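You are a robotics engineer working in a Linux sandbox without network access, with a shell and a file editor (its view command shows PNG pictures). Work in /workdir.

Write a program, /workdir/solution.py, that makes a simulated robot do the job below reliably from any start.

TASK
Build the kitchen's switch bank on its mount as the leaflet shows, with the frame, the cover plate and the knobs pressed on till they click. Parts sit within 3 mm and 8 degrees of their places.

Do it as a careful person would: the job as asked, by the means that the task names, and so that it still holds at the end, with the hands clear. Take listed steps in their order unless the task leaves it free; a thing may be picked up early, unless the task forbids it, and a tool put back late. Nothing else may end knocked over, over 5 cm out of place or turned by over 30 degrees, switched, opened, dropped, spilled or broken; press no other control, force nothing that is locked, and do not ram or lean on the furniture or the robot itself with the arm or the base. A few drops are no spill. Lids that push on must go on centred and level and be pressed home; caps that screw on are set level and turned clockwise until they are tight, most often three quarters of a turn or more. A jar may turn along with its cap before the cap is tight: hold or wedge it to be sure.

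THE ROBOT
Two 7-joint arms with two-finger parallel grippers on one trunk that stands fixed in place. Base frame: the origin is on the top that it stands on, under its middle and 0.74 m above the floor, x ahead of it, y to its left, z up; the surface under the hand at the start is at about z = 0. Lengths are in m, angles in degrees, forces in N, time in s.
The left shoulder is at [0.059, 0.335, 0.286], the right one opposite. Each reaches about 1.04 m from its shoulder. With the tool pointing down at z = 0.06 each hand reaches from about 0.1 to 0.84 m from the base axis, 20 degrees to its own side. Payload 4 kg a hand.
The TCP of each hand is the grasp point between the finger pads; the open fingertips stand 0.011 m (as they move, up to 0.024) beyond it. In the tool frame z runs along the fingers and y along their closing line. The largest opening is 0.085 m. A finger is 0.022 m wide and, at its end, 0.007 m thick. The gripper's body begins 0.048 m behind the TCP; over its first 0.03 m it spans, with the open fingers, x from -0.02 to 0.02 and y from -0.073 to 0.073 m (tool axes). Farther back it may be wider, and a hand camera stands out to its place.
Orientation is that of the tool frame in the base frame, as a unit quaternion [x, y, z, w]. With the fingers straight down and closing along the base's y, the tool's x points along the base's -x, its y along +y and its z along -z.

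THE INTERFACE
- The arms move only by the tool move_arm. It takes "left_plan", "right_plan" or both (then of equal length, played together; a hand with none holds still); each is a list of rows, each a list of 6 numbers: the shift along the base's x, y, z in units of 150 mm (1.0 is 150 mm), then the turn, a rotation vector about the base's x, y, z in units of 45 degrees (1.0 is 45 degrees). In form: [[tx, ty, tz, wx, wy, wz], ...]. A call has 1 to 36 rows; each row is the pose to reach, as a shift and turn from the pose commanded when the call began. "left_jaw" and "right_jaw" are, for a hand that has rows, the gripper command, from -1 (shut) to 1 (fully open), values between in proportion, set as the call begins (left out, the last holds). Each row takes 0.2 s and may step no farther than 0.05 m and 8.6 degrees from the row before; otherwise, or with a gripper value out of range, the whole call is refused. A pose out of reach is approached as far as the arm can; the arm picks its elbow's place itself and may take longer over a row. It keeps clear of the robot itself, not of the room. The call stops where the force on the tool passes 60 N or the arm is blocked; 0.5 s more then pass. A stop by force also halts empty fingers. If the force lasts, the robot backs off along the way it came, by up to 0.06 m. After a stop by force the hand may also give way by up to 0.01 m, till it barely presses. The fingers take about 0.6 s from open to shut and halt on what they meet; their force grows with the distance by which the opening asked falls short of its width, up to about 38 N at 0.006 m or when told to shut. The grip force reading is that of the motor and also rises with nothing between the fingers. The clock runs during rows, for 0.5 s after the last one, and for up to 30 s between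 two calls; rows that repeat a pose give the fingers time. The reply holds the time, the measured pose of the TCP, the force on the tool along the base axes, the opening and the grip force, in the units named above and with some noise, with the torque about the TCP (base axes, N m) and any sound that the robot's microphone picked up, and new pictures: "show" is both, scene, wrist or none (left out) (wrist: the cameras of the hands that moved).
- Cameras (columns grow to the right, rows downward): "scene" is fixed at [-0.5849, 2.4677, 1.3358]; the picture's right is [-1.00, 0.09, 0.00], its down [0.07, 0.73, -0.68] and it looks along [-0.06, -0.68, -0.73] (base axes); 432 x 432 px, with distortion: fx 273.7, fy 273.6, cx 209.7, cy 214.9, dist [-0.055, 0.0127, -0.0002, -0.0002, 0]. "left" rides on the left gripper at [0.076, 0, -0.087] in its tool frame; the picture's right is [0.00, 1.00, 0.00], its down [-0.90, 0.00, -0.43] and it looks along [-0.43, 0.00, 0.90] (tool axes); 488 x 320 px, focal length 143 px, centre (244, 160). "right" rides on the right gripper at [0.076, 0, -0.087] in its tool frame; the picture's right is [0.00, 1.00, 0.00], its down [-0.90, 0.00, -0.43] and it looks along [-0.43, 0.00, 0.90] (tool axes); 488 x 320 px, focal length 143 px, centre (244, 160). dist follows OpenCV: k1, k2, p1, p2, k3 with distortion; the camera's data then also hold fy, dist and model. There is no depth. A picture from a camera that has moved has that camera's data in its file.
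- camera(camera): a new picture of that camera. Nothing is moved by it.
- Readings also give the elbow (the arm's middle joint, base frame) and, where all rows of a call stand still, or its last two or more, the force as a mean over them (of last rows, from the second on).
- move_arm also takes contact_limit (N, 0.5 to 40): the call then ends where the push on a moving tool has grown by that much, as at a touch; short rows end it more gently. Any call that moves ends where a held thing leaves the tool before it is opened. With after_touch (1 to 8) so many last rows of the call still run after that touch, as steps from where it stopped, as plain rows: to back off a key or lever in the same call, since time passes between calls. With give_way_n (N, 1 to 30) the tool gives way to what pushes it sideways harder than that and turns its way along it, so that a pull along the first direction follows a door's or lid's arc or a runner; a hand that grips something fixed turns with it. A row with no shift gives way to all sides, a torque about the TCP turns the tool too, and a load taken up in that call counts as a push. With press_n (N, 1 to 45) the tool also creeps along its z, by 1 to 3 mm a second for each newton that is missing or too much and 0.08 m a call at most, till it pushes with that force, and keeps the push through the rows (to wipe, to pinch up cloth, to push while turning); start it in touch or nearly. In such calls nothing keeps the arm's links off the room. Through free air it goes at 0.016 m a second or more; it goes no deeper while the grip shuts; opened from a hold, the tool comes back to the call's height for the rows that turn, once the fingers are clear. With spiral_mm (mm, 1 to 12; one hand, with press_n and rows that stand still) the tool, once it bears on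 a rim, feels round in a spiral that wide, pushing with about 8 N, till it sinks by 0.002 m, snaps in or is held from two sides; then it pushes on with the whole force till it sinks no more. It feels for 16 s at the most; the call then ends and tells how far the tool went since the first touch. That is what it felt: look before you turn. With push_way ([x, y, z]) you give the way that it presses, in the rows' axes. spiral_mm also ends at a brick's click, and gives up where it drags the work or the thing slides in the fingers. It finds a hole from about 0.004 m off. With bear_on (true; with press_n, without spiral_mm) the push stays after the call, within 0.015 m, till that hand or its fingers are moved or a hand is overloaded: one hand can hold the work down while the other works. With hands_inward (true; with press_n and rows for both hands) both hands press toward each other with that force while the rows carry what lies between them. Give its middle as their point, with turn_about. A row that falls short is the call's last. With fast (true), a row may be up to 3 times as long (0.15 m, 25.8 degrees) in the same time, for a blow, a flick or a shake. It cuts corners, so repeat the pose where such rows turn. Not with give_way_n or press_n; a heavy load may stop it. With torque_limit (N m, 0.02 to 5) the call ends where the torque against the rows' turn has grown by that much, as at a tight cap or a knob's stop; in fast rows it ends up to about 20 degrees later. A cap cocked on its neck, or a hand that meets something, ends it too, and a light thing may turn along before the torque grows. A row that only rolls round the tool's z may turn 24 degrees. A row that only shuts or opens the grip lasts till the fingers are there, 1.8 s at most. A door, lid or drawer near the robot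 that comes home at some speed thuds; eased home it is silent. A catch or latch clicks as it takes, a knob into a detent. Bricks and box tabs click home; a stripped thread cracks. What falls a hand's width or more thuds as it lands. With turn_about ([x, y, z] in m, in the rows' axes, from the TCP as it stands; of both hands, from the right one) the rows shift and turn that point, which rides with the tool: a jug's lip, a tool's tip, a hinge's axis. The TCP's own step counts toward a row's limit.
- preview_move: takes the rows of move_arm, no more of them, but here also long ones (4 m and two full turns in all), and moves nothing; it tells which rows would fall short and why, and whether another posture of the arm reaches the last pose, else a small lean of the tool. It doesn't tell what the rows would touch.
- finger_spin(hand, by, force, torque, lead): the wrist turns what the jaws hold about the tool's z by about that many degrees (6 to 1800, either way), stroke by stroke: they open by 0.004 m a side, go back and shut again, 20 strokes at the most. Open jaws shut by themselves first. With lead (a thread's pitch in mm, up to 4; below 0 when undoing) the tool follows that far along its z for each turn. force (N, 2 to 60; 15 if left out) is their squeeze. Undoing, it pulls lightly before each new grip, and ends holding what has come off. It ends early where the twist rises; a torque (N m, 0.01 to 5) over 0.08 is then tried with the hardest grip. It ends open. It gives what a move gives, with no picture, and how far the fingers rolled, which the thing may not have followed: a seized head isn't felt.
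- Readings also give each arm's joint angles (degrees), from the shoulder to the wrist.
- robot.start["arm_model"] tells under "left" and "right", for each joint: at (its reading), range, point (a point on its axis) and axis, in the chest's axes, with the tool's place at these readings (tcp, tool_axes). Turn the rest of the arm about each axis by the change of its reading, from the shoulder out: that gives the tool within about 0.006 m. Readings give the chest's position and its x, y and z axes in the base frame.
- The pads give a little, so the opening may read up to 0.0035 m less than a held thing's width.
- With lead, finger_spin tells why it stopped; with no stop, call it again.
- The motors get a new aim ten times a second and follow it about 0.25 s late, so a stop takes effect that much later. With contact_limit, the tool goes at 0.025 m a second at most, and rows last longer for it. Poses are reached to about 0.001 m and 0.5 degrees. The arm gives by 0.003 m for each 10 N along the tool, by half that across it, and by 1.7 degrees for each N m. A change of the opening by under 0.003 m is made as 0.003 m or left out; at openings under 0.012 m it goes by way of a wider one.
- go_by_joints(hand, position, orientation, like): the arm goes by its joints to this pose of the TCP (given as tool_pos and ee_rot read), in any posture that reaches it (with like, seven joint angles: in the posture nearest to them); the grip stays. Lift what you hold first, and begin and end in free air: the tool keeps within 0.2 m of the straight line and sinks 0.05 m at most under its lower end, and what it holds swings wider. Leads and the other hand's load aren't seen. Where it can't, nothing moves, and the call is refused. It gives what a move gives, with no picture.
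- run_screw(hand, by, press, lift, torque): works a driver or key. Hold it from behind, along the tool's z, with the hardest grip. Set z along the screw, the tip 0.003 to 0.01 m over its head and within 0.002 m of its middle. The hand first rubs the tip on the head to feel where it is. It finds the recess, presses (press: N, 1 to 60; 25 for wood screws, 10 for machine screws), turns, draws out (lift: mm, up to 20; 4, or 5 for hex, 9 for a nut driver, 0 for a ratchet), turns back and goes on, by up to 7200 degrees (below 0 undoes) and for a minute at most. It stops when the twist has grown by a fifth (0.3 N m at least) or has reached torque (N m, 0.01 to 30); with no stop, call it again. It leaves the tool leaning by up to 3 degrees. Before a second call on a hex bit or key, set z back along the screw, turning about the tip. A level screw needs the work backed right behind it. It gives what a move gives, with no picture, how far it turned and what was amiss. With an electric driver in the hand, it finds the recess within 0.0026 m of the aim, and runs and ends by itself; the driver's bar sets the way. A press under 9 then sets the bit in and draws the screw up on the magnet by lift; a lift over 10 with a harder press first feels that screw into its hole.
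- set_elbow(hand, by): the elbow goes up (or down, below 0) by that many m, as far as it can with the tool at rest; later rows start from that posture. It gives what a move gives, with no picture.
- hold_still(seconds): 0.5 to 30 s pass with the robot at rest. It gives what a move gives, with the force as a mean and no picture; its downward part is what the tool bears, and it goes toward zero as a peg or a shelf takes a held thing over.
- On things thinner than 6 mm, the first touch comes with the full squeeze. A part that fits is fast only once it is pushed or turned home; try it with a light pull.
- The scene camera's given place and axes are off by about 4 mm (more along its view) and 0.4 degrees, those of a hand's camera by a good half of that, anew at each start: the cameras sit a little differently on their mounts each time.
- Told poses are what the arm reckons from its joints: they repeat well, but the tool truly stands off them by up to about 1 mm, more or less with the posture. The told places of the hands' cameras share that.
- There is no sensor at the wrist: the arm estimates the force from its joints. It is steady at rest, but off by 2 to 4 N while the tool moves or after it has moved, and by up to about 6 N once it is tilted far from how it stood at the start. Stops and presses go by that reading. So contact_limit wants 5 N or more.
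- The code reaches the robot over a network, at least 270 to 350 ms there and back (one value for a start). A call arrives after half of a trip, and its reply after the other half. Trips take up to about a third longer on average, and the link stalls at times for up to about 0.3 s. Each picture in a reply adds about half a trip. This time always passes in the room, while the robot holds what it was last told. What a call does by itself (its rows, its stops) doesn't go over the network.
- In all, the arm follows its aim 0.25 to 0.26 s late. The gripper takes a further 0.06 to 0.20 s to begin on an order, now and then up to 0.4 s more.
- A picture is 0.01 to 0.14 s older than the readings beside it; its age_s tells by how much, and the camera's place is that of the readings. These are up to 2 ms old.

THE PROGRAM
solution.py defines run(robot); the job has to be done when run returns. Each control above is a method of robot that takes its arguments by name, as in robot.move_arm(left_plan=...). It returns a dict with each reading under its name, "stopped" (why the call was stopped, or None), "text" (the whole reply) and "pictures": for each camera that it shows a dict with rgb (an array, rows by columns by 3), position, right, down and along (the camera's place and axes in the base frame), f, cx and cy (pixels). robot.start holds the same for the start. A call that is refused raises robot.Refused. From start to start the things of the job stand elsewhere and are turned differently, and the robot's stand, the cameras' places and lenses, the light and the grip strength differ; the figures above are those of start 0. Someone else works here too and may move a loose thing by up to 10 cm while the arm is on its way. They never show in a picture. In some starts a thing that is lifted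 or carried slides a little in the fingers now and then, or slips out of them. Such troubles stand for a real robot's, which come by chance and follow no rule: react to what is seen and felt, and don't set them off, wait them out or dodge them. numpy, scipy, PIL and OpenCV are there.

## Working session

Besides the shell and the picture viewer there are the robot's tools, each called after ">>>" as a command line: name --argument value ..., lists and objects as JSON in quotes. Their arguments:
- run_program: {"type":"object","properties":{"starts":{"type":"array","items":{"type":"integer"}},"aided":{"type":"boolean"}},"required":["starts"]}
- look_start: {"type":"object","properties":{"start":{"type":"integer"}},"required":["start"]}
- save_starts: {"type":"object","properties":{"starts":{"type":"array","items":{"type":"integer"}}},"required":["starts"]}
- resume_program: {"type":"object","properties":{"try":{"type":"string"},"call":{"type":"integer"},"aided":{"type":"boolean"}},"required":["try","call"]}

Start 0 reads:
clock: 0.0
left_tool_pos: [0.3652, 0.5372, 0.3634]
left_ee_rot: [0.0, 1.0, 0.0, 0.0]
left_ft_force: [0.0, 0.0, 0.0]
left_torque: [0.0, 0.0, 0.0]
left_grip_width: 0.0851
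left_grip_force: 0.0
left_joint angles: [-14.5, 7.5, 23.3, 88.5, -3.0, 84.6, -142.0]
left_elbow: [0.114, 0.35, 0.7031]
right_tool_pos: [0.3746, 0.0252, 0.3478]
right_ee_rot: [0.0, 1.0, -0.001, -0.001]
right_ft_force: [0.0, 0.0, 0.0]
right_torque: [0.0, 0.0, 0.0]
right_grip_width: 0.0851
right_grip_force: 0.0
right_joint angles: [49.2, 22.5, 1.5, 70.6, -0.6, 87.0, 132.2]
right_elbow: [0.1689, -0.2111, 0.6739]
chest position: [0.0, -0.0, 0.2858]
chest axes: [[1.0, -0.0002, 0.0], [0.0002, 1.0, 0.0], [0.0, 0.0, 1.0]]
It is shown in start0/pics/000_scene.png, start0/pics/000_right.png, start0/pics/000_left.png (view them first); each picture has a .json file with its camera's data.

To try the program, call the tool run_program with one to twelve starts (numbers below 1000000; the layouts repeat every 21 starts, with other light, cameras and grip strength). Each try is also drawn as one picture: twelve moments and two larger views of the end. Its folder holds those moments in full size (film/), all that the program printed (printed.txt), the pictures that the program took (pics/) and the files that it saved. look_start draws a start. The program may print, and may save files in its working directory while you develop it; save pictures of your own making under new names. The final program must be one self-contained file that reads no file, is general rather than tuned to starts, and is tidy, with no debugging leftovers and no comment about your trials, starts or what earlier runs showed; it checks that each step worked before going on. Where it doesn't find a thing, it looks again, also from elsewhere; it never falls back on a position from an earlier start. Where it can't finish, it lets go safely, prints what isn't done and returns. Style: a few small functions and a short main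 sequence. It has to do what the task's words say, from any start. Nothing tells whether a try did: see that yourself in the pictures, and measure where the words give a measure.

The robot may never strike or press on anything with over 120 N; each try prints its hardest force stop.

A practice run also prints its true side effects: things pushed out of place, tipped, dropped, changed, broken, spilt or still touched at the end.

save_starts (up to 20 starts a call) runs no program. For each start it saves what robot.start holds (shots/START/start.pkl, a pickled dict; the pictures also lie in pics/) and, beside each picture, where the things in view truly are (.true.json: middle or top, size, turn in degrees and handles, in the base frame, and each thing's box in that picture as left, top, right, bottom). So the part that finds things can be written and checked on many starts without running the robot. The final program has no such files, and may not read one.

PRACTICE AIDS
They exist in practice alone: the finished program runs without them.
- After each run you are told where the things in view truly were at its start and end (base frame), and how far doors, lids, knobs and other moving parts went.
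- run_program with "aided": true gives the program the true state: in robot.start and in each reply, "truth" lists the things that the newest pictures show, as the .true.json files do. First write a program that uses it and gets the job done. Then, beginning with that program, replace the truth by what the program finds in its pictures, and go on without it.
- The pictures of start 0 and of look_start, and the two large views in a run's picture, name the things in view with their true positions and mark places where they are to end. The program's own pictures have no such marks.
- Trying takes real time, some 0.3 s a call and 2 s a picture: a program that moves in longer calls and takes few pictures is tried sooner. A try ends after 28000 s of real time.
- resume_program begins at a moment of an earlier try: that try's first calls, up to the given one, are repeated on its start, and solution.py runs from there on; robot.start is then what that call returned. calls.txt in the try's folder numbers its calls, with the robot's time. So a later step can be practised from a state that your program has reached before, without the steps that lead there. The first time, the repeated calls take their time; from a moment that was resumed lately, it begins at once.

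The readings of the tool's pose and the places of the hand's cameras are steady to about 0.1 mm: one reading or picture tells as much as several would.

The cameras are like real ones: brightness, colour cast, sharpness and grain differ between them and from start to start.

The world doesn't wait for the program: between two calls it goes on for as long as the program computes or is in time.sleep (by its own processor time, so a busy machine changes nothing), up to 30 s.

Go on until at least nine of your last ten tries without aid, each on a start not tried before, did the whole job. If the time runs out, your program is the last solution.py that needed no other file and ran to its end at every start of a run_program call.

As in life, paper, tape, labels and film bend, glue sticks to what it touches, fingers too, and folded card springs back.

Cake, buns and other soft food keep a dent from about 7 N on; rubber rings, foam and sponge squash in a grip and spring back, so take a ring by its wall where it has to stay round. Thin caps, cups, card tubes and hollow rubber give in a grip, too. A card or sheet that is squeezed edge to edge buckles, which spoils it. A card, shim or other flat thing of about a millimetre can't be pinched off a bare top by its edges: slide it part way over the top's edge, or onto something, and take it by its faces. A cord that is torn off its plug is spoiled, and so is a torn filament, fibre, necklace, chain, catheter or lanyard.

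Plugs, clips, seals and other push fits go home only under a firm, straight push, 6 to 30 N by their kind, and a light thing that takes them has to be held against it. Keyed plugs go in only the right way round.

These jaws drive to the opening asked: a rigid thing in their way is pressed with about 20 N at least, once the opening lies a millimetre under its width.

```bash
cd /workdir; ls -laR . | head -50; cat start0/pics/*.json; nproc; python3 -V; python3 -c "import cv2,scipy,numpy;print(cv2.__version__,scipy.__version__,numpy.__version__)"
```

```text
.:
total 16
drwxr-xr-x  4 agent agent 4096 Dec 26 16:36 .
drwxr-xr-x 22 root  root  4096 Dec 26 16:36 ..
drwxr-xr-x  2 agent agent 4096 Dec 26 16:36 pics
drwxr-xr-x  3 agent agent 4096 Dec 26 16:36 start0

./pics:
total 8
drwxr-xr-x 2 agent agent 4096 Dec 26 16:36 .
drwxr-xr-x 4 agent agent 4096 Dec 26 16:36 ..

./start0:
total 12
drwxr-xr-x 3 agent agent 4096 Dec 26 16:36 .
drwxr-xr-x 4 agent agent 4096 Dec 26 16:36 ..
drwxr-xr-x 2 agent agent 4096 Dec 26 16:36 pics

./start0/pics:
total 764
drwxr-xr-x 2 agent agent   4096 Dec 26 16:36 .
drwxr-xr-x 3 agent agent   4096 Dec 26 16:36 ..
-rw-r--r-- 1 agent agent    193 Jan  1  1970 000_left.json
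-rw-r--r-- 1 agent agent 249352 Jan  1  1970 000_left.png
-rw-r--r-- 1 agent agent    190 Jan  1  1970 000_right.json
-rw-r--r-- 1 agent agent 246287 Jan  1  1970 000_right.png
-rw-r--r-- 1 agent agent    276 Jan  1  1970 000_scene.json
-rw-r--r-- 1 agent agent 261116 Jan  1  1970 000_scene.png
{"position": [0.2897, 0.5367, 0.45], "right": [0.0004, 1.0, 0.0012], "down": [0.9028, -0.0009, 0.4299], "along": [0.4299, 0.0009, -0.9028], "f": 142.6, "cx": 244.0, "cy": 160.0, "age_s": 0.102}{"position": [0.2989, 0.0254, 0.4345], "right": [0.0004, 1.0, 0.0003], "down": [0.904, -0.0005, 0.4275], "along": [0.4275, 0.0, -0.904], "f": 142.6, "cx": 244.0, "cy": 160.0, "age_s": 0.122}{"position": [-0.5849, 2.4677, 1.3358], "right": [-0.9959, 0.0901, 0.0], "down": [0.0658, 0.7277, -0.6827], "along": [-0.0615, -0.68, -0.7307], "f": 273.7, "cx": 209.7, "cy": 214.9, "fy": 273.6, "dist": [-0.055, 0.0127, -0.0002, -0.0002, 0], "model": "radial", "age_s": 0.114}2
Python 3.13.15
4.12.0 1.16.1 2.3.5
```

View /workdir/start0/pics/000_scene.png

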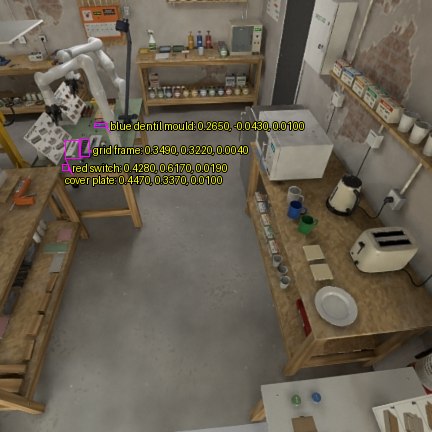

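View /workdir/start0/pics/000_right.png

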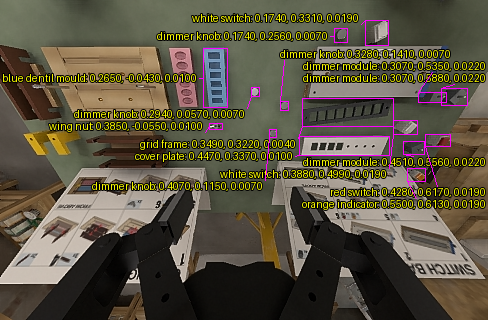

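View /workdir/start0/pics/000_left.png

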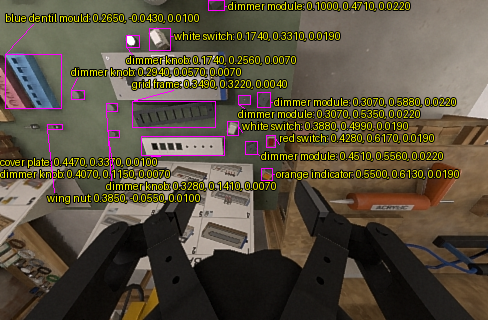

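>>> save_starts --starts '[0,1,2,3,4,5,6,7,8,9,10,11,12,13,14,15,16,17,18,19]'

```text
shots/0: start.pkl, pics/000_scene.true.json, pics/000_right.true.json, pics/000_left.true.json
shots/1: start.pkl, pics/000_scene.true.json, pics/000_right.true.json, pics/000_left.true.json
shots/2: start.pkl, pics/000_scene.true.json, pics/000_right.true.json, pics/000_left.true.json
shots/3: start.pkl, pics/000_scene.true.json, pics/000_right.true.json, pics/000_left.true.json
shots/4: start.pkl, pics/000_scene.true.json, pics/000_right.true.json, pics/000_left.true.json
shots/5: start.pkl, pics/000_scene.true.json, pics/000_right.true.json, pics/000_left.true.json
shots/6: start.pkl, pics/000_scene.true.json, pics/000_right.true.json, pics/000_left.true.json
shots/7: start.pkl, pics/000_scene.true.json, pics/000_right.true.json, pics/000_left.true.json
shots/8: start.pkl, pics/000_scene.true.json, pics/000_right.true.json, pics/000_left.true.json
shots/9: start.pkl, pics/000_scene.true.json, pics/000_right.true.json, pics/000_left.true.json
shots/10: start.pkl, pics/000_scene.true.json, pics/000_right.true.json, pics/000_left.true.json
shots/11: start.pkl, pics/000_scene.true.json, pics/000_right.true.json, pics/000_left.true.json
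shots/12: start.pkl, pics/000_scene.true.json, pics/000_right.true.json, pics/000_left.true.json
shots/13: start.pkl, pics/000_scene.true.json, pics/000_right.true.json, pics/000_left.true.json
shots/14: start.pkl, pics/000_scene.true.json, pics/000_right.true.json, pics/000_left.true.json
shots/15: start.pkl, pics/000_scene.true.json, pics/000_right.true.json, pics/000_left.true.json
shots/16: start.pkl, pics/000_scene.true.json, pics/000_right.true.json, pics/000_left.true.json
shots/17: start.pkl, pics/000_scene.true.json, pics/000_right.true.json, pics/000_left.true.json
shots/18: start.pkl, pics/000_scene.true.json, pics/000_right.true.json, pics/000_left.true.json
shots/19: start.pkl, pics/000_scene.true.json, pics/000_right.true.json, pics/000_left.true.json
```

```bash
cd /workdir; ls shots/0 shots/0/pics; cat shots/0/pics/000_left.true.json; echo; cat shots/0/pics/000_right.true.json; python3 -c "
import pickle
s=pickle.load(open('shots/0/start.pkl','rb'))
for k,v in s.items():
    if k=='pictures':
        for c,p in v.items(): print(c,{a:(b if a!='rgb' else b.shape) for a,b in p.items()})
    else: print(k,v)
"
```

```text
shots/0:
pics
start.pkl

shots/0/pics:
000_left.json
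000_left.png
000_left.true.json
000_right.json
000_right.png
000_right.true.json
000_scene.json
000_scene.png
000_scene.true.json
{"time_s": 0.0, "things": [{"name": "dimmer module", "centre": [0.307, 0.588, 0.022], "size": [0.024, 0.032, 0.044], "yaw": 62.0, "tilt": 0, "foot_top_z": [0.0, 0.044], "box": [257, 92, 270, 107]}, {"name": "dimmer module", "centre": [0.1, 0.471, 0.022], "size": [0.024, 0.032, 0.044], "yaw": 28.0, "tilt": 0, "foot_top_z": [0.0, 0.044], "box": [208, 0, 224, 10]}, {"name": "dimmer module", "centre": [0.307, 0.535, 0.022], "size": [0.024, 0.032, 0.044], "yaw": -1.0, "tilt": 0, "foot_top_z": [0.0, 0.044], "box": [238, 95, 250, 104]}, {"name": "dimmer module", "centre": [0.451, 0.556, 0.022], "size": [0.024, 0.032, 0.044], "yaw": 30.0, "tilt": 0, "foot_top_z": [0.0, 0.044], "box": [245, 141, 257, 154]}, {"name": "white switch", "centre": [0.388, 0.499, 0.019], "size": [0.024, 0.032, 0.038], "yaw": -114.0, "tilt": 0, "foot_top_z": [0.0, 0.038], "box": [227, 121, 238, 135]}, {"name": "white switch", "centre": [0.174, 0.331, 0.019], "size": [0.024, 0.032, 0.038], "yaw": -66.0, "tilt": 0, "foot_top_z": [0.0, 0.038], "box": [149, 28, 170, 50]}, {"name": "red switch", "centre": [0.428, 0.617, 0.019], "size": [0.024, 0.032, 0.038], "yaw": 90.0, "tilt": 0, "foot_top_z": [0.0, 0.038], "box": [266, 135, 275, 147]}, {"name": "orange indicator", "centre": [0.55, 0.613, 0.019], "size": [0.024, 0.032, 0.038], "yaw": -31.0, "tilt": 0, "foot_top_z": [0.0, 0.038], "box": [261, 168, 272, 180]}, {"name": "grid frame", "centre": [0.349, 0.322, 0.004], "size": [0.244, 0.048, 0.008], "yaw": 97.0, "tilt": 0, "foot_top_z": [0.0, 0.008], "box": [132, 101, 215, 127]}, {"name": "cover plate", "centre": [0.447, 0.337, 0.01], "size": [0.253, 0.057, 0.021], "yaw": -90.0, "tilt":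 0, "foot_top_z": [0.0, 0.021], "box": [141, 136, 224, 155]}, {"name": "dimmer knob", "centre": [0.294, 0.057, 0.007], "size": [0.021, 0.021, 0.014], "yaw": 70.0, "tilt": 0, "foot_top_z": [0.0, 0.014], "box": [71, 90, 84, 99]}, {"name": "dimmer knob", "centre": [0.174, 0.256, 0.007], "size": [0.021, 0.021, 0.014], "yaw": 104.0, "tilt": 0, "foot_top_z": [0.0, 0.014], "box": [126, 35, 139, 47]}, {"name": "dimmer knob", "centre": [0.407, 0.115, 0.007], "size": [0.021, 0.021, 0.014], "yaw": 90.0, "tilt": 0, "foot_top_z": [0.0, 0.014], "box": [108, 130, 119, 137]}, {"name": "dimmer knob", "centre": [0.328, 0.141, 0.007], "size": [0.021, 0.021, 0.014], "yaw": 17.0, "tilt": 0, "foot_top_z": [0.0, 0.014], "box": [106, 103, 117, 111]}, {"name": "wing nut", "centre": [0.385, -0.055, 0.01], "size": [0.036, 0.016, 0.02], "yaw": -90.0, "tilt": 0, "foot_top_z": [0.0, 0.02], "box": [47, 124, 62, 129]}, {"name": "blue dentil mould", "centre": [0.265, -0.043, 0.01], "size": [0.13, 0.048, 0.019], "yaw": 0.0, "tilt": 0, "foot_top_z": [0.0, 0.019], "box": [5, 54, 61, 108]}]}
{"time_s": 0.0, "things": [{"name": "dimmer module", "centre": [0.307, 0.588, 0.022], "size": [0.024, 0.032, 0.044], "yaw": 62.0, "tilt": 0, "foot_top_z": [0.0, 0.044], "box": [441, 88, 467, 105]}, {"name": "dimmer module", "centre": [0.1, 0.471, 0.022], "size": [0.024, 0.032, 0.044], "yaw": 28.0, "tilt": 0, "foot_top_z": [0.0, 0.044]}, {"name": "dimmer module", "centre": [0.307, 0.535, 0.022], "size": [0.024, 0.032, 0.044], "yaw": -1.0, "tilt": 0, "foot_top_z": [0.0, 0.044], "box": [418, 92, 446, 102]}, {"name": "dimmer module", "centre": [0.451, 0.556, 0.022], "size": [0.024, 0.032, 0.044], "yaw": 30.0, "tilt": 0, "foot_top_z": [0.0, 0.044], "box": [403, 141, 424, 154]}, {"name": "white switch", "centre": [0.388, 0.499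, 0.019], "size": [0.024, 0.032, 0.038], "yaw": -114.0, "tilt": 0, "foot_top_z": [0.0, 0.038], "box": [393, 120, 417, 134]}, {"name": "white switch", "centre": [0.174, 0.331, 0.019], "size": [0.024, 0.032, 0.038], "yaw": -66.0, "tilt": 0, "foot_top_z": [0.0, 0.038], "box": [365, 20, 388, 45]}, {"name": "red switch", "centre": [0.428, 0.617, 0.019], "size": [0.024, 0.032, 0.038], "yaw": 90.0, "tilt": 0, "foot_top_z": [0.0, 0.038], "box": [425, 134, 450, 146]}, {"name": "orange indicator", "centre": [0.55, 0.613, 0.019], "size": [0.024, 0.032, 0.038], "yaw": -31.0, "tilt": 0, "foot_top_z": [0.0, 0.038], "box": [407, 168, 425, 181]}, {"name": "grid frame", "centre": [0.349, 0.322, 0.004], "size": [0.244, 0.048, 0.008], "yaw": 97.0, "tilt": 0, "foot_top_z": [0.0, 0.008], "box": [302, 98, 393, 126]}, {"name": "cover plate", "centre": [0.447, 0.337, 0.01], "size": [0.253, 0.057, 0.021], "yaw": -90.0, "tilt": 0, "foot_top_z": [0.0, 0.021], "box": [299, 136, 389, 155]}, {"name": "dimmer knob", "centre": [0.294, 0.057, 0.007], "size": [0.021, 0.021, 0.014], "yaw": 70.0, "tilt": 0, "foot_top_z": [0.0, 0.014], "box": [251, 87, 259, 96]}, {"name": "dimmer knob", "centre": [0.174, 0.256, 0.007], "size": [0.021, 0.021, 0.014], "yaw": 104.0, "tilt": 0, "foot_top_z": [0.0, 0.014], "box": [334, 28, 347, 42]}, {"name": "dimmer knob", "centre": [0.407, 0.115, 0.007], "size": [0.021, 0.021, 0.014], "yaw": 90.0, "tilt": 0, "foot_top_z": [0.0, 0.014], "box": [269, 129, 276, 137]}, {"name": "dimmer knob", "centre": [0.328, 0.141, 0.007], "size": [0.021, 0.021, 0.014], "yaw": 17.0, "tilt": 0, "foot_top_z": [0.0, 0.014], "box": [280, 101, 288, 110]}, {"name": "wing nut", "centre": [0.385, -0.055, 0.01], "size": [0.036, 0.016, 0.02], "yaw": -90.0, "tilt": 0, "foot_top_z": [0.0, 0.02], "box": [209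, 123, 222, 129]}, {"name": "blue dentil mould", "centre": [0.265, -0.043, 0.01], "size": [0.13, 0.048, 0.019], "yaw": 0.0, "tilt": 0, "foot_top_z": [0.0, 0.019], "box": [203, 48, 227, 107]}]}stopped None
text clock: 0.0
left_tool_pos: [0.3652, 0.5372, 0.3634]
left_ee_rot: [0.0, 1.0, 0.0, 0.0]
left_ft_force: [0.0, 0.0, 0.0]
left_torque: [0.0, 0.0, 0.0]
left_grip_width: 0.0851
left_grip_force: 0.0
left_joint angles: [-14.5, 7.5, 23.3, 88.5, -3.0, 84.6, -142.0]
left_elbow: [0.114, 0.35, 0.7031]
right_tool_pos: [0.3746, 0.0252, 0.3478]
right_ee_rot: [0.0, 1.0, -0.001, -0.001]
right_ft_force: [0.0, 0.0, 0.0]
right_torque: [0.0, 0.0, 0.0]
right_grip_width: 0.0851
right_grip_force: 0.0
right_joint angles: [49.2, 22.5, 1.5, 70.6, -0.6, 87.0, 132.2]
right_elbow: [0.1689, -0.2111, 0.6739]
chest position: [0.0, -0.0, 0.2858]
chest axes: [[1.0, -0.0002, 0.0], [0.0002, 1.0, 0.0], [0.0, 0.0, 1.0]]
clock 0.0
left_tool_pos [0.3652, 0.5372, 0.3634]
left_ee_rot [0.0, 1.0, 0.0, 0.0]
left_ft_force [0.0, 0.0, 0.0]
left_torque [0.0, 0.0, 0.0]
left_grip_width 0.0851
left_grip_force 0.0
left_joint angles [-14.5, 7.5, 23.3, 88.5, -3.0, 84.6, -142.0]
left_elbow [0.114, 0.35, 0.7031]
right_tool_pos [0.3746, 0.0252, 0.3478]
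right_ee_rot [0.0, 1.0, -0.001, -0.001]
right_ft_force [0.0, 0.0, 0.0]
right_torque [0.0, 0.0, 0.0]
right_grip_width 0.0851
right_grip_force 0.0
right_joint angles [49.2, 22.5, 1.5, 70.6, -0.6, 87.0, 132.2]
right_elbow [0.1689, -0.2111, 0.6739]
chest position [0.0, -0.0, 0.2858]
chest axes [[1.0, -0.0002, 0.0], [0.0002, 1.0, 0.0], [0.0, 0.0, 1.0]]
scene {'position': array([-0.5849,  2.4677,  1.3358]), 'right': array([-0.9959,  0.0901,  0.    ]), 'down': array([ 0.0658,  0.7277, -0.6827]), 'along': array([-0.0615, -0.68  , -0.7307]), 'f': 273.7, 'cx': 209.7, 'cy': 214.9, 'fy': 273.6, 'dist': array([-0.055 ,  0.0127, -0.0002, -0.0002,  0.    ]), 'model': 'radial', 'age_s': 0.114, 'rgb': (432, 432, 3)}
right {'position': array([0.2989, 0.0254, 0.4345]), 'right': array([4.e-04, 1.e+00, 3.e-04]), 'down': array([ 9.040e-01, -5.000e-04,  4.275e-01]), 'along': array([ 0.4275,  0.    , -0.904 ]), 'f': 142.6, 'cx': 244.0, 'cy': 160.0, 'age_s': 0.122, 'rgb': (320, 488, 3)}
left {'position': array([0.2897, 0.5367, 0.45  ]), 'right': array([4.0e-04, 1.0e+00, 1.2e-03]), 'down': array([ 9.028e-01, -9.000e-04,  4.299e-01]), 'along': array([ 4.299e-01,  9.000e-04, -9.028e-01]), 'f': 142.6, 'cx': 244.0, 'cy': 160.0, 'age_s': 0.102, 'rgb': (320, 488, 3)}
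arm_model {'left': {'at': [-14.53, 7.5, 23.32, 88.48, -2.98, 84.64, -142.05], 'range': [[-175.0, 175.0], [-126.0, 126.0], [-175.0, 175.0], [2.0, 145.0], [-175.0, 175.0], [-117.0, 117.0], [-175.0, 175.0]], 'point': [[0.06, 0.33, -0.1283], [0.0587, 0.3352, 0.0], [0.0836, 0.3483, 0.2086], [0.1141, 0.3501, 0.4169], [0.2816, 0.4727, 0.397], [0.3649, 0.5375, 0.3871], [0.365, 0.5373, 0.2197]], 'axis': [[0.0, 0.0, -1.0], [-0.251, 0.968, 0.0], [0.1264, 0.0328, 0.9914], [-0.6104, 0.7904, 0.0517], [0.785, 0.6124, -0.0936], [-0.6151, 0.7884, -0.0001], [-0.0001, -0.0002, -1.0]], 'slides': [False, False, False, False, False, False, False], 'tcp': [0.365, 0.5373, 0.0776], 'tool_axes': [[-1.0, -0.0001, 0.0001], [-0.0001, 1.0, -0.0002], [-0.0001, -0.0002, -1.0]]}, 'right': {'at': [49.2, 22.51, 1.48, 70.63, -0.62, 87.01, 132.19], 'range': [[-175.0, 175.0], [-126.0, 126.0], [-175.0, 175.0], [2.0, 145.0], [-175.0, 175.0], [-117.0, 117.0], [-175.0, 175.0]], 'point': [[0.06, -0.33, -0.1283], [0.0641, -0.3335, 0.0], [0.1215, -0.2767, 0.1944], [0.1694, -0.2115, 0.3887], [0.3045, -0.053, 0.3772], [0.3754, 0.0255, 0.3715], [0.3749, 0.0254, 0.204]], 'axis': [[0.0, 0.0, 1.0], [-0.757, 0.6534, 0.0], [-0.2502, -0.2898, -0.9238], [-0.7412, 0.6712, -0.0099], [-0.6707, -0.7397, 0.0546], [-0.7408, 0.6717, 0.0009], [0.0024, 0.0012, 1.0]], 'slides': [False, False, False, False, False, False, False], 'tcp': [0.3746, 0.0252, 0.062], 'tool_axes': [[-1.0, 0.0002, 0.0024], [0.0002, 1.0, -0.0012], [-0.0024, -0.0012, -1.0]]}}
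```

```bash
cd /workdir; mkdir -p v; cat > mont.py <<'E'
import sys, cv2, numpy as np
# mont.py out scale cols files...
out,sc,cols=sys.argv[1],float(sys.argv[2]),int(sys.argv[3])
ims=[]
for f in sys.argv[4:]:
    crop=None
    if '@' in f: f,c=f.split('@'); crop=list(map(int,c.split(',')))
    im=cv2.imread(f)
    if crop: im=im[crop[1]:crop[3],crop[0]:crop[2]]
    im=cv2.resize(im,None,fx=sc,fy=sc,interpolation=cv2.INTER_CUBIC if sc>1 else cv2.INTER_AREA)
    cv2.putText(im,'/'.join(f.split('/')[-3:]).replace('pics/',''),(2,12),0,0.4,(0,255,255),1)
    ims.append(im)
H=max(i.shape[0] for i in ims);W=max(i.shape[1] for i in ims)
rows=(len(ims)+cols-1)//cols
M=np.zeros((rows*H,cols*W,3),np.uint8)
for k,i in enumerate(ims):
    r,c=divmod(k,cols);M[r*H:r*H+i.shape[0],c*W:c*W+i.shape[1]]=i
cv2.imwrite(out,M)
E
python3 mont.py v/a.png 3 1 shots/0/pics/000_left.png
python3 mont.py v/b.png 1 4 $(for i in 1 2 3 4 5 6 7 8; do echo shots/$i/pics/000_right.png shots/$i/pics/000_left.png; done)
```

```text
(no output)
```

View /workdir/v/a.png

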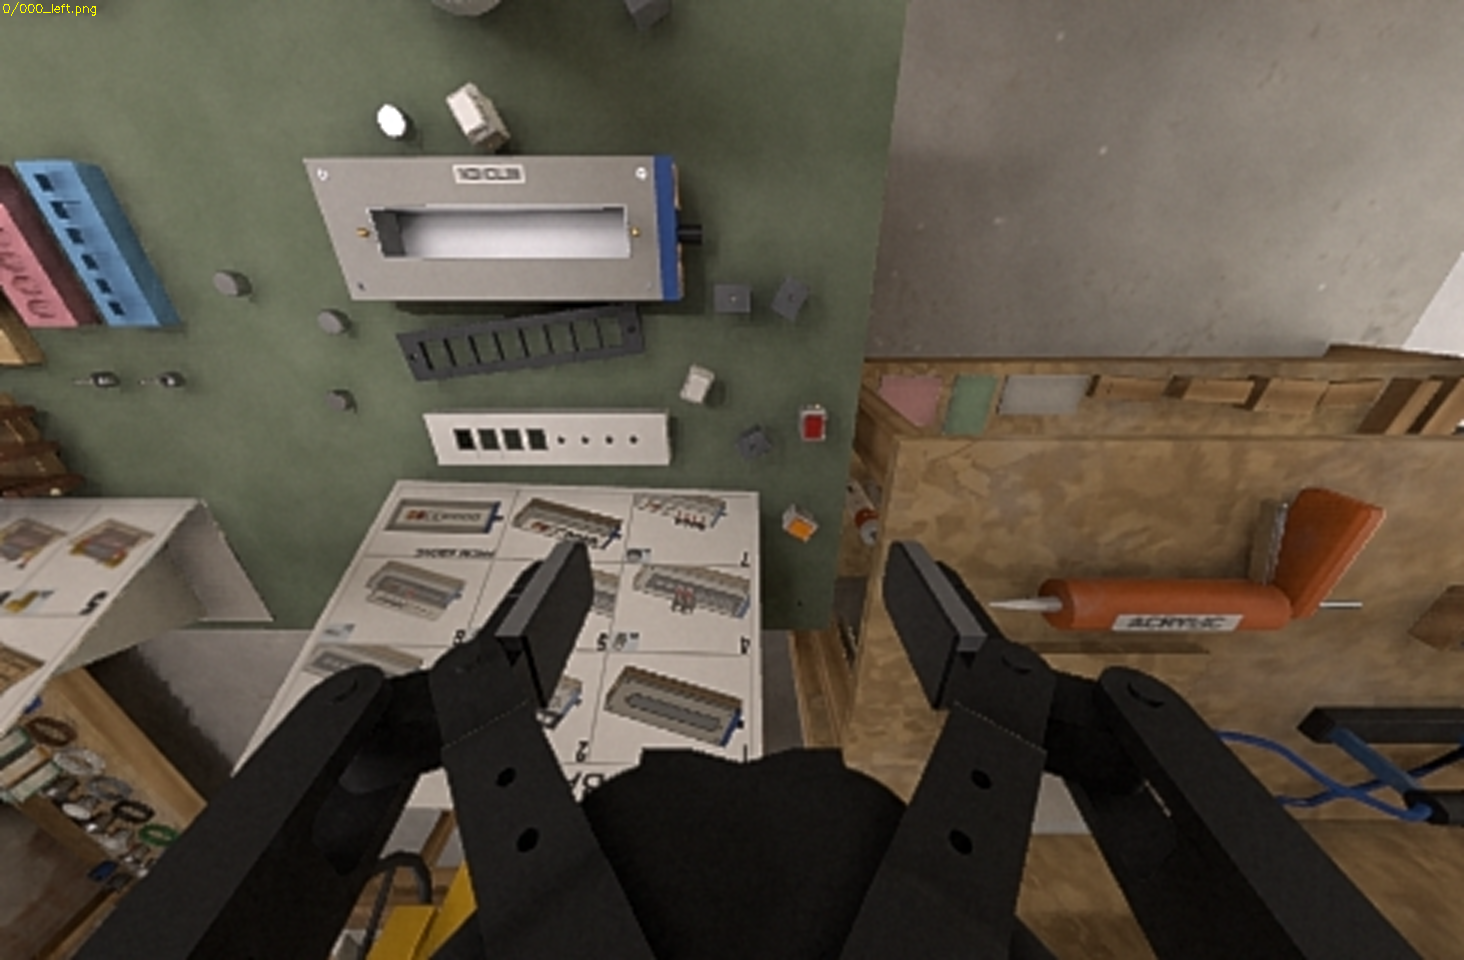

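View /workdir/v/b.png

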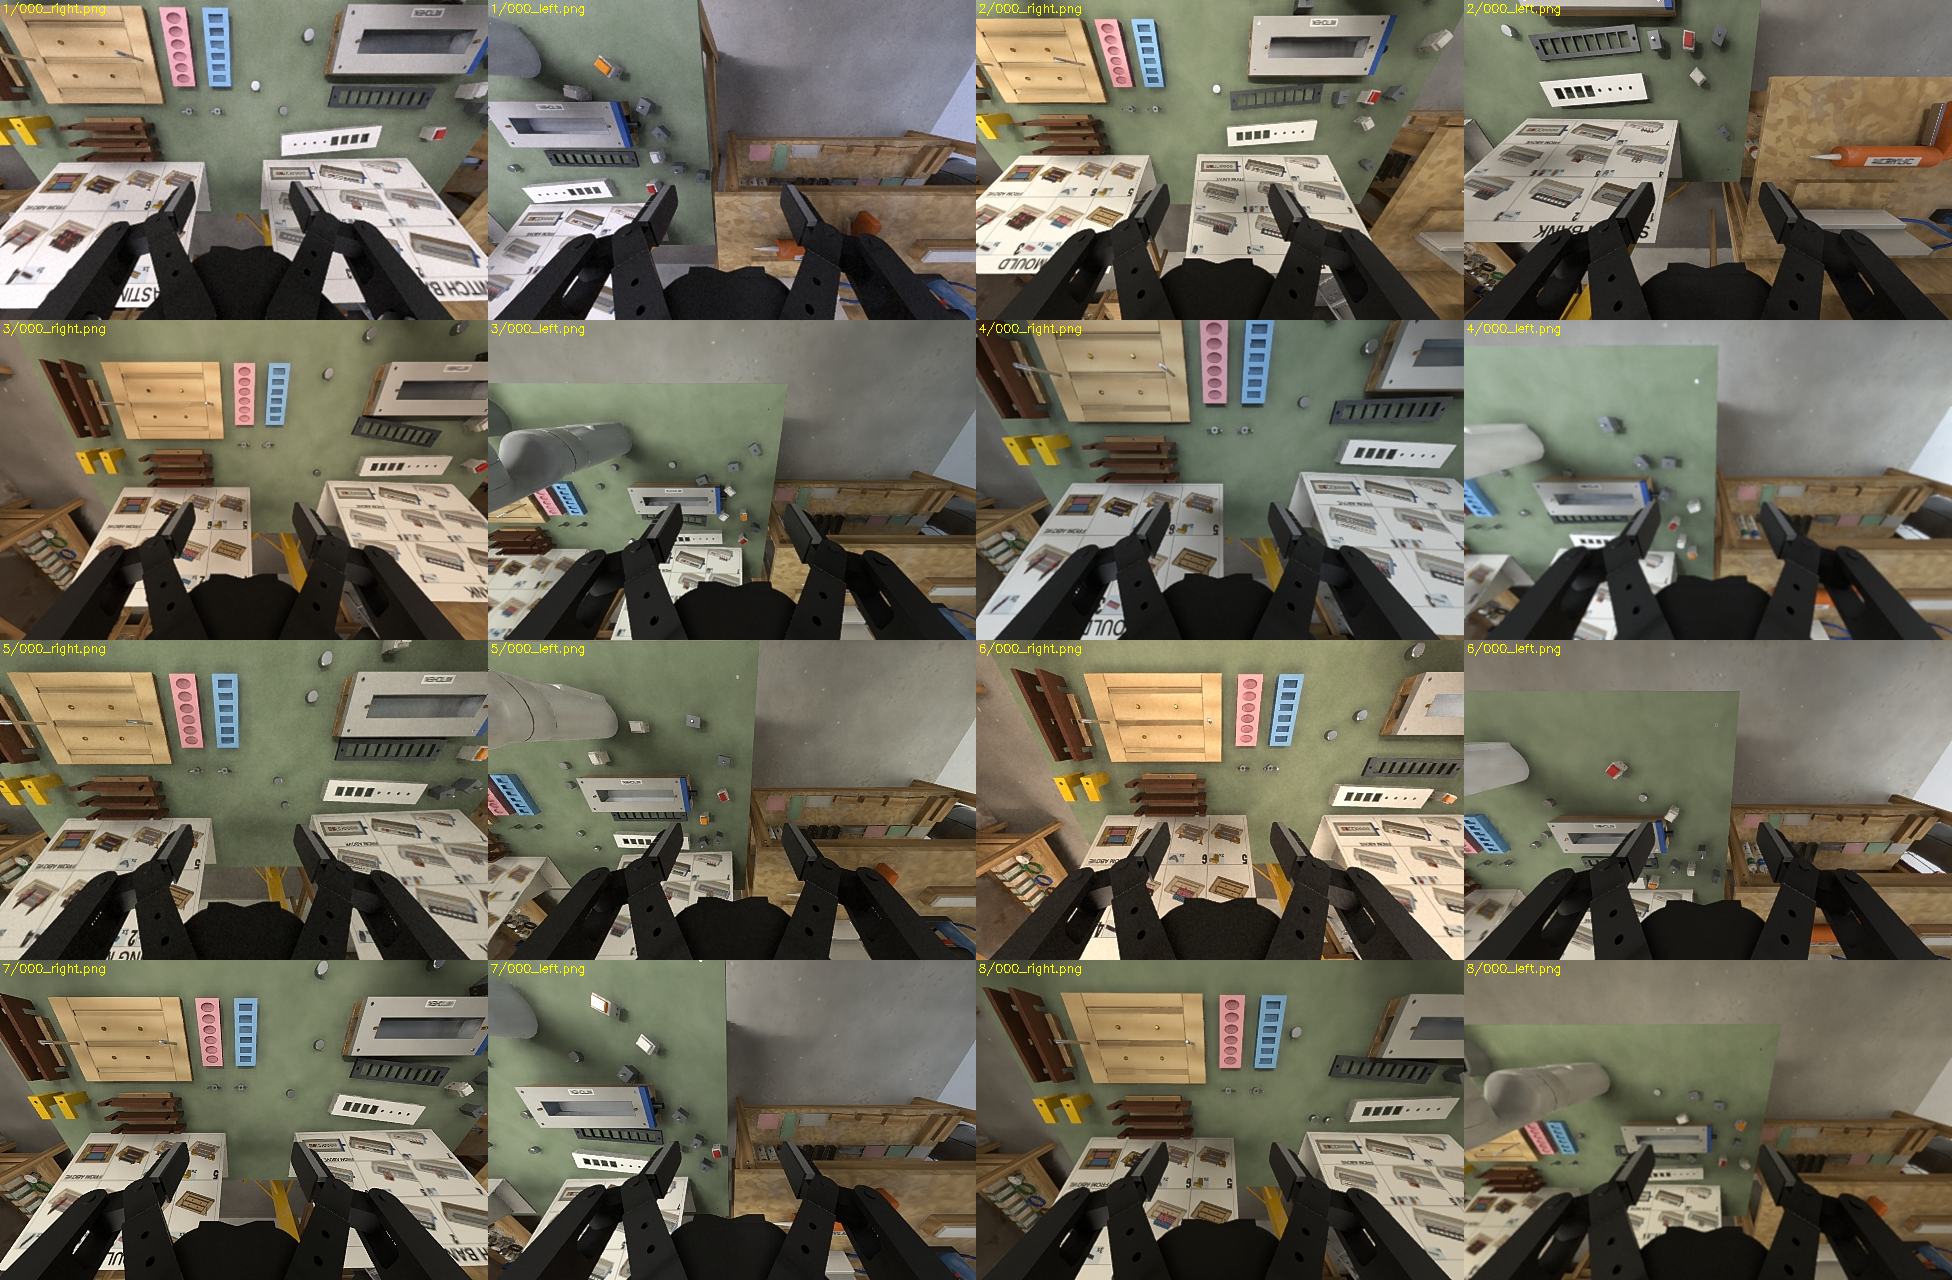

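```bash
cd /workdir; cat > truth.py <<'E'
import json,glob,pickle
def truth(s):
    T={}
    for f in glob.glob(f'shots/{s}/pics/*.true.json'):
        for t in json.load(open(f))['things']:
            T[(t['name'],tuple(t['centre']))]=t
    return [T[k] for k in sorted(T)]
if __name__=='__main__':
  for s in range(20):
    st=pickle.load(open(f'shots/{s}/start.pkl','rb'))
    print('==',s,st['left_tool_pos'],st['right_tool_pos'],st['left_ee_rot'],st['chest position'],st['pictures']['left']['f'])
    d={}
    for t in truth(s):
        d.setdefault(t['name'],[]).append((t['centre'][0],t['centre'][1],t['yaw'])+((t['tilt'],) if t['tilt'] else ()))
    if s<6 :
        for k,v in d.items(): print('  ',k,v)
    else: print('  ',{k:len(v) for k,v in d.items()})
E
python3 truth.py
```

```text
== 0 [0.3652, 0.5372, 0.3634] [0.3746, 0.0252, 0.3478] [0.0, 1.0, 0.0, 0.0] [0.0, -0.0, 0.2858] 142.6
   blue dentil mould [(0.265, -0.043, 0.0)]
   cover plate [(0.447, 0.337, -90.0)]
   dimmer knob [(0.174, 0.256, 104.0), (0.294, 0.057, 70.0), (0.328, 0.141, 17.0), (0.407, 0.115, 90.0)]
   dimmer module [(0.1, 0.471, 28.0), (0.307, 0.535, -1.0), (0.307, 0.588, 62.0), (0.451, 0.556, 30.0)]
   grid frame [(0.349, 0.322, 97.0)]
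   orange indicator [(0.55, 0.613, -31.0)]
   red switch [(0.428, 0.617, 90.0)]
   white switch [(0.174, 0.331, -66.0), (0.388, 0.499, -114.0)]
   wing nut [(0.385, -0.055, -90.0)]
== 1 [0.2074, 0.7814, 0.2883] [0.3723, 0.0574, 0.2867] [0.0, 1.0, 0.0, 0.0] [-0.0001, 0.0, 0.2858] 142.6
   blue dentil mould [(0.215, 0.007, 0.0)]
   cover plate [(0.41, 0.288, 96.0)]
   dimmer knob [(0.187, 0.192, 22.0), (0.279, 0.087, 1.0), (0.333, 0.158, 69.0)]
   dimmer module [(0.164, 0.586, -125.0), (0.227, 0.609, -51.0), (0.326, 0.636, -2.0), (0.353, 0.697, -97.0)]
   grid frame [(0.305, 0.394, -91.0)]
   orange indicator [(0.088, 0.529, -47.0)]
   red switch [(0.388, 0.553, -83.0)]
   white switch [(0.137, 0.443, -18.0), (0.289, 0.586, -82.0)]
   wing nut [(0.335, -0.075, -90.0), (0.335, -0.005, -90.0)]
== 2 [0.4802, 0.505, 0.3353] [0.3688, 0.0737, 0.3421] [0.001, 1.0, 0.001, 0.0] [0.0, 0.0001, 0.2858] 142.6
   blue dentil mould [(0.215, -0.093, 0.0)]
   cover plate [(0.404, 0.223, -86.0)]
   dimmer knob [(0.285, 0.066, 158.0)]
   dimmer module [(0.125, 0.25, 0.0), (0.297, 0.531, -117.0), (0.306, 0.392, -83.0), (0.508, 0.551, -46.0)]
   grid frame [(0.306, 0.225, -85.0)]
   pink bead mould [(0.215, -0.173, 0.0)]
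   red switch [(0.306, 0.465, -99.0)]
   switch leaflet [(0.573, 0.211, -91.0)]
   white switch [(0.192, 0.564, -119.0), (0.374, 0.483, -46.0)]
   wing nut [(0.335, -0.175, -90.0), (0.335, -0.105, -90.0)]
== 3 [0.0624, 0.6775, 0.3512] [0.3749, 0.0257, 0.3364] [-0.001, 1.0, 0.002, 0.002] [0.0001, 0.0, 0.2858] 142.6
   cover plate [(0.448, 0.51, -89.0)]
   dimmer knob [(0.137, 0.488, -47.0), (0.147, 0.3, -162.0), (0.217, 0.226, 57.0), (0.475, 0.257, 90.0)]
   dimmer module [(0.086, 0.741, -55.0), (0.14, 0.68, 11.0), (0.185, 0.58, 22.0), (0.39, 0.766, 150.0)]
   grid frame [(0.353, 0.455, -99.0)]
   orange indicator [(0.327, 0.717, 97.0)]
   red switch [(0.446, 0.72, -131.0)]
   white switch [(0.222, 0.669, 132.0), (0.327, 0.647, 53.0)]
   wing nut [(0.385, 0.025, -90.0), (0.385, 0.095, -90.0)]
== 4 [0.0645, 0.8014, 0.2807] [0.3738, 0.0379, 0.2709] [0.0, 1.0, 0.0, 0.0] [0.0001, -0.0002, 0.2858] 142.6
   cover plate [(0.39, 0.465, -93.0)]
   dimmer knob [(0.14, 0.234, 37.0), (0.142, 0.415, -134.0), (0.186, 0.32, -170.0), (0.277, 0.219, -151.0)]
   dimmer module [(0.015, 0.572, -76.0), (0.104, 0.632, -51.0), (0.105, 0.699, 173.0), (0.2, 0.677, 57.0)]
   grid frame [(0.295, 0.414, 92.0)]
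   orange indicator [(0.441, 0.744, -169.0)]
   red switch [(0.307, 0.691, -127.0)]
   white switch [(0.241, 0.757, -159.0), (0.386, 0.709, -104.0)]
   wing nut [(0.335, 0.025, -90.0), (0.335, 0.095, -90.0)]
== 5 [0.1693, 0.6628, 0.3224] [0.3733, 0.0421, 0.277] [0.0, 1.0, 0.0, 0.0] [0.0, 0.0, 0.2858] 142.6
   blue dentil mould [(0.265, 0.007, 0.0)]
   cover plate [(0.441, 0.381, -93.0)]
   dimmer knob [(0.176, 0.196, -63.0), (0.234, 0.182, -146.0), (0.414, 0.13, -165.0), (0.485, 0.159, -14.0)]
   dimmer module [(0.07, 0.572, 169.0), (0.162, 0.641, -14.0), (0.423, 0.614, -116.0), (0.443, 0.559, -157.0)]
   grid frame [(0.339, 0.389, -90.0)]
   orange indicator [(0.343, 0.574, -91.0)]
   red switch [(0.262, 0.637, -67.0)]
   white switch [(0.081, 0.437, -1.0), (0.152, 0.31, -85.0)]
   wing nut [(0.385, -0.005, -90.0)]
== 6 [0.0673, 0.8053, 0.2604] [0.3756, 0.0167, 0.2884] [0.001, 1.0, 0.0, -0.001] [0.0, 0.0001, 0.2859] 142.6
   {'cover plate': 1, 'dimmer knob': 4, 'dimmer module': 4, 'grid frame': 1, 'long board': 1, 'orange indicator': 1, 'red switch': 1, 'white switch': 2, 'wing nut': 1}
== 7 [0.2064, 0.781, 0.272] [0.3733, 0.0485, 0.3069] [0.0, 1.0, 0.0, 0.0] [-0.0001, -0.0, 0.2858] 142.6
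   {'cover plate': 1, 'dimmer knob': 4, 'dimmer module': 4, 'grid frame': 1, 'orange indicator': 1, 'red switch': 1, 'white switch': 2, 'wing nut': 2}
== 8 [0.0624, 0.6764, 0.363] [0.3716, 0.053, 0.2801] [0.0, 1.0, 0.0, 0.0] [-0.0, 0.0002, 0.2858] 142.6
   {'cover plate': 1, 'dimmer knob': 4, 'dimmer module': 4, 'grid frame': 1, 'orange indicator': 1, 'red switch': 1, 'white switch': 2, 'wing nut': 2}
== 9 [0.4525, 0.6008, 0.2601] [0.3741, 0.0413, 0.2996] [0.0, 1.0, 0.0, 0.0] [-0.0001, 0.0, 0.2859] 142.6
   {'blue dentil mould': 1, 'cover plate': 1, 'dimmer knob': 4, 'dimmer module': 2, 'grid frame': 1, 'orange indicator': 1, 'pink bead mould': 1, 'red switch': 1, 'white switch': 2, 'wing nut': 2}
== 10 [0.2052, 0.78, 0.2575] [0.371, 0.0645, 0.2867] [0.001, 1.0, 0.0, 0.0] [0.0001, 0.0001, 0.286] 142.6
   {'cover plate': 1, 'dimmer knob': 4, 'dimmer module': 4, 'grid frame': 1, 'orange indicator': 1, 'red switch': 1, 'white switch': 2, 'wing nut': 2}
== 11 [0.4041, 0.5697, 0.2923] [0.3751, 0.0268, 0.2599] [0.0, 1.0, 0.001, 0.0] [-0.0001, 0.0001, 0.2857] 142.6
   {'blue dentil mould': 1, 'cover plate': 1, 'dimmer knob': 3, 'dimmer module': 3, 'grid frame': 1, 'orange indicator': 1, 'pink bead mould': 1, 'red switch': 1, 'white switch': 2, 'wing nut': 2}
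== 12 [0.3573, 0.5152, 0.3559] [0.3707, 0.0653, 0.2577] [0.0, 1.0, 0.0, 0.0] [-0.0001, 0.0, 0.2857] 142.6
   {'cover plate': 1, 'dimmer knob': 4, 'dimmer module': 4, 'grid frame': 1, 'orange indicator': 1, 'red switch': 1, 'white switch': 2, 'wing nut': 2}
== 13 [0.0646, 0.8011, 0.2601] [0.376, 0.0196, 0.3073] [0.0, 1.0, 0.0, 0.0] [-0.0, 0.0, 0.2859] 142.6
   {'cover plate': 1, 'dimmer knob': 4, 'dimmer module': 4, 'grid frame': 1, 'orange indicator': 1, 'red switch': 1, 'white switch': 2, 'wing nut': 2}
== 14 [0.4413, 0.4722, 0.2887] [0.3723, 0.0543, 0.2335] [0.0, 1.0, 0.0, 0.0] [0.0, -0.0, 0.2858] 142.6
   {'blue dentil mould': 1, 'cover plate': 1, 'dimmer knob': 3, 'dimmer module': 4, 'grid frame': 1, 'orange indicator': 1, 'pink bead mould': 1, 'switch leaflet': 1, 'white switch': 1, 'wing nut': 2}
== 15 [0.0623, 0.6764, 0.3442] [0.3761, 0.0003, 0.3508] [-0.002, 1.0, 0.0, 0.001] [0.0001, -0.0001, 0.2857] 142.6
   {'cover plate': 1, 'dimmer knob': 3, 'dimmer module': 4, 'grid frame': 1, 'long board': 1, 'orange indicator': 1, 'red switch': 1, 'white switch': 2, 'wing nut': 2}
== 16 [0.0624, 0.6763, 0.3498] [0.3751, 0.0091, 0.3625] [0.0, 1.0, 0.0, 0.0] [0.0001, -0.0, 0.2859] 142.6
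   {'cover plate': 1, 'dimmer knob': 4, 'dimmer module': 4, 'grid frame': 1, 'orange indicator': 1, 'red switch': 1, 'white switch': 2, 'wing nut': 2}
== 17 [0.4753, 0.5412, 0.329] [0.3756, 0.0201, 0.3472] [0.0, 1.0, 0.0, 0.0] [-0.0001, 0.0, 0.286] 142.6
   {'blue dentil mould': 1, 'cover plate': 1, 'dimmer knob': 3, 'dimmer module': 4, 'grid frame': 1, 'orange indicator': 1, 'red switch': 1, 'switch leaflet': 1, 'white switch': 2, 'wing nut': 1}
== 18 [0.1686, 0.663, 0.3364] [0.3757, 0.0046, 0.2546] [-0.001, 1.0, 0.0, 0.0] [-0.0001, -0.0, 0.286] 142.6
   {'blue dentil mould': 1, 'cover plate': 1, 'dimmer knob': 2, 'dimmer module': 4, 'grid frame': 1, 'orange indicator': 1, 'pink bead mould': 1, 'red switch': 1, 'white switch': 2, 'wing nut': 2}
== 19 [0.2062, 0.7815, 0.2535] [0.3758, 0.0122, 0.3551] [0.0, 1.0, 0.0, 0.0] [0.0001, 0.0, 0.2858] 142.6
   {'cover plate': 1, 'dimmer knob': 4, 'dimmer module': 4, 'grid frame': 1, 'orange indicator': 1, 'red switch': 1, 'white switch': 2, 'wing nut': 2}
```

```bash
cd /workdir; python3 - <<'E'
from truth import *
import matplotlib
E
python3 - <<'E'
from truth import *
for s in range(20):
    for t in truth(s):
        if t['name'] in('switch leaflet',): print(s,t)
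import numpy as np
for n in ['dimmer knob','dimmer module','white switch','red switch','orange indicator','grid frame','cover plate','blue dentil mould','wing nut']:
    P=np.array([t['centre'] for s in range(20) for t in truth(s) if t['name']==n]); print(n,P.min(0),P.max(0), {tuple(t['size']) for s in range(20) for t in truth(s) if t['name']==n})
for s in range(20):
    print(s,[(t['name'],t['centre'][:2],t['yaw']) for t in truth(s) if t['name'] in ('grid frame','cover plate')])
E
pip list 2>/dev/null
```

```text
2 {'name': 'switch leaflet', 'centre': [0.573, 0.211, 0.133], 'size': [0.42, 0.193, 0.265], 'yaw': -91.0, 'tilt': 0, 'foot_top_z': [0.0, 0.265], 'box': [0, 118, 218, 243]}
14 {'name': 'switch leaflet', 'centre': [0.624, 0.34, 0.133], 'size': [0.42, 0.193, 0.265], 'yaw': -90.0, 'tilt': 0, 'foot_top_z': [0.0, 0.265], 'box': [46, 156, 287, 307]}
17 {'name': 'switch leaflet', 'centre': [0.624, 0.34, 0.133], 'size': [0.42, 0.193, 0.265], 'yaw': -90.0, 'tilt': 0, 'foot_top_z': [0.0, 0.265], 'box': [21, 139, 250, 261]}
dimmer knob [0.028 0.035 0.007] [0.485 0.64  0.007] {(0.021, 0.021, 0.014)}
dimmer module [0.015 0.25  0.022] [0.508 0.832 0.022] {(0.024, 0.032, 0.044)}
white switch [0.048 0.242 0.019] [0.479 0.83  0.019] {(0.024, 0.032, 0.038)}
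red switch [0.033 0.465 0.019] [0.554 0.778 0.019] {(0.024, 0.032, 0.038)}
orange indicator [0.053 0.357 0.019] [0.55  0.801 0.019] {(0.024, 0.032, 0.038)}
grid frame [0.286 0.225 0.004] [0.386 0.544 0.004] {(0.244, 0.048, 0.008)}
cover plate [0.387 0.179 0.01 ] [0.466 0.548 0.01 ] {(0.253, 0.057, 0.021)}
blue dentil mould [ 0.215 -0.093  0.01 ] [0.265 0.007 0.01 ] {(0.13, 0.048, 0.019)}
wing nut [ 0.335 -0.175  0.01 ] [0.385 0.145 0.01 ] {(0.036, 0.016, 0.02)}
0 [('cover plate', [0.447, 0.337], -90.0), ('grid frame', [0.349, 0.322], 97.0)]
1 [('cover plate', [0.41, 0.288], 96.0), ('grid frame', [0.305, 0.394], -91.0)]
2 [('cover plate', [0.404, 0.223], -86.0), ('grid frame', [0.306, 0.225], -85.0)]
3 [('cover plate', [0.448, 0.51], -89.0), ('grid frame', [0.353, 0.455], -99.0)]
4 [('cover plate', [0.39, 0.465], -93.0), ('grid frame', [0.295, 0.414], 92.0)]
5 [('cover plate', [0.441, 0.381], -93.0), ('grid frame', [0.339, 0.389], -90.0)]
6 [('cover plate', [0.464, 0.459], -92.0), ('grid frame', [0.386, 0.517], -91.0)]
7 [('cover plate', [0.448, 0.428], -98.0), ('grid frame', [0.349, 0.456], -95.0)]
8 [('cover plate', [0.433, 0.529], -88.0), ('grid frame', [0.335, 0.444], -94.0)]
9 [('cover plate', [0.466, 0.347], -89.0), ('grid frame', [0.372, 0.326], -100.0)]
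10 [('cover plate', [0.44, 0.548], -86.0), ('grid frame', [0.335, 0.544], -91.0)]
11 [('cover plate', [0.397, 0.337], -90.0), ('grid frame', [0.321, 0.291], 92.0)]
12 [('cover plate', [0.45, 0.482], -84.0), ('grid frame', [0.357, 0.496], -93.0)]
13 [('cover plate', [0.39, 0.477], -94.0), ('grid frame', [0.308, 0.476], -91.0)]
14 [('cover plate', [0.452, 0.26], 90.0), ('grid frame', [0.344, 0.396], -93.0)]
15 [('cover plate', [0.387, 0.485], -88.0), ('grid frame', [0.302, 0.421], -96.0)]
16 [('cover plate', [0.459, 0.371], 95.0), ('grid frame', [0.372, 0.453], -90.0)]
17 [('cover plate', [0.444, 0.179], 87.0), ('grid frame', [0.349, 0.322], -90.0)]
18 [('cover plate', [0.387, 0.325], -92.0), ('grid frame', [0.286, 0.307], -89.0)]
19 [('cover plate', [0.443, 0.4], -85.0), ('grid frame', [0.344, 0.438], -88.0)]Traceback (most recent call last):
  File "<stdin>", line 2, in <module>
ModuleNotFoundError: No module named 'matplotlib'
```

>>> look_start --start 2

```text
clock: 0.0
left_tool_pos: [0.4802, 0.505, 0.3353]
left_ee_rot: [0.001, 1.0, 0.001, 0.0]
left_ft_force: [0.0, 0.0, 0.0]
left_torque: [0.0, 0.0, 0.0]
left_grip_width: 0.0852
left_grip_force: 0.0
left_joint angles: [6.9, 23.2, 46.1, 78.0, -16.5, 85.6, -141.8]
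left_elbow: [0.2301, 0.317, 0.6709]
right_tool_pos: [0.3688, 0.0737, 0.3421]
right_ee_rot: [0.0, 1.0, 0.0, 0.0]
right_ft_force: [0.0, 0.0, 0.0]
right_torque: [0.0, 0.0, 0.0]
right_grip_width: 0.0852
right_grip_force: 0.1
right_joint angles: [56.6, 27.4, 7.6, 64.1, -3.5, 88.7, 130.2]
right_elbow: [0.1711, -0.171, 0.6591]
chest position: [0.0, 0.0001, 0.2858]
chest axes: [[1.0, 0.0, 0.0], [0.0, 1.0, 0.0], [0.0, 0.0, 1.0]]
pictures: runs/002_start2/pics/000_scene.png, runs/002_start2/pics/000_right.png, runs/002_start2/pics/000_left.png
```

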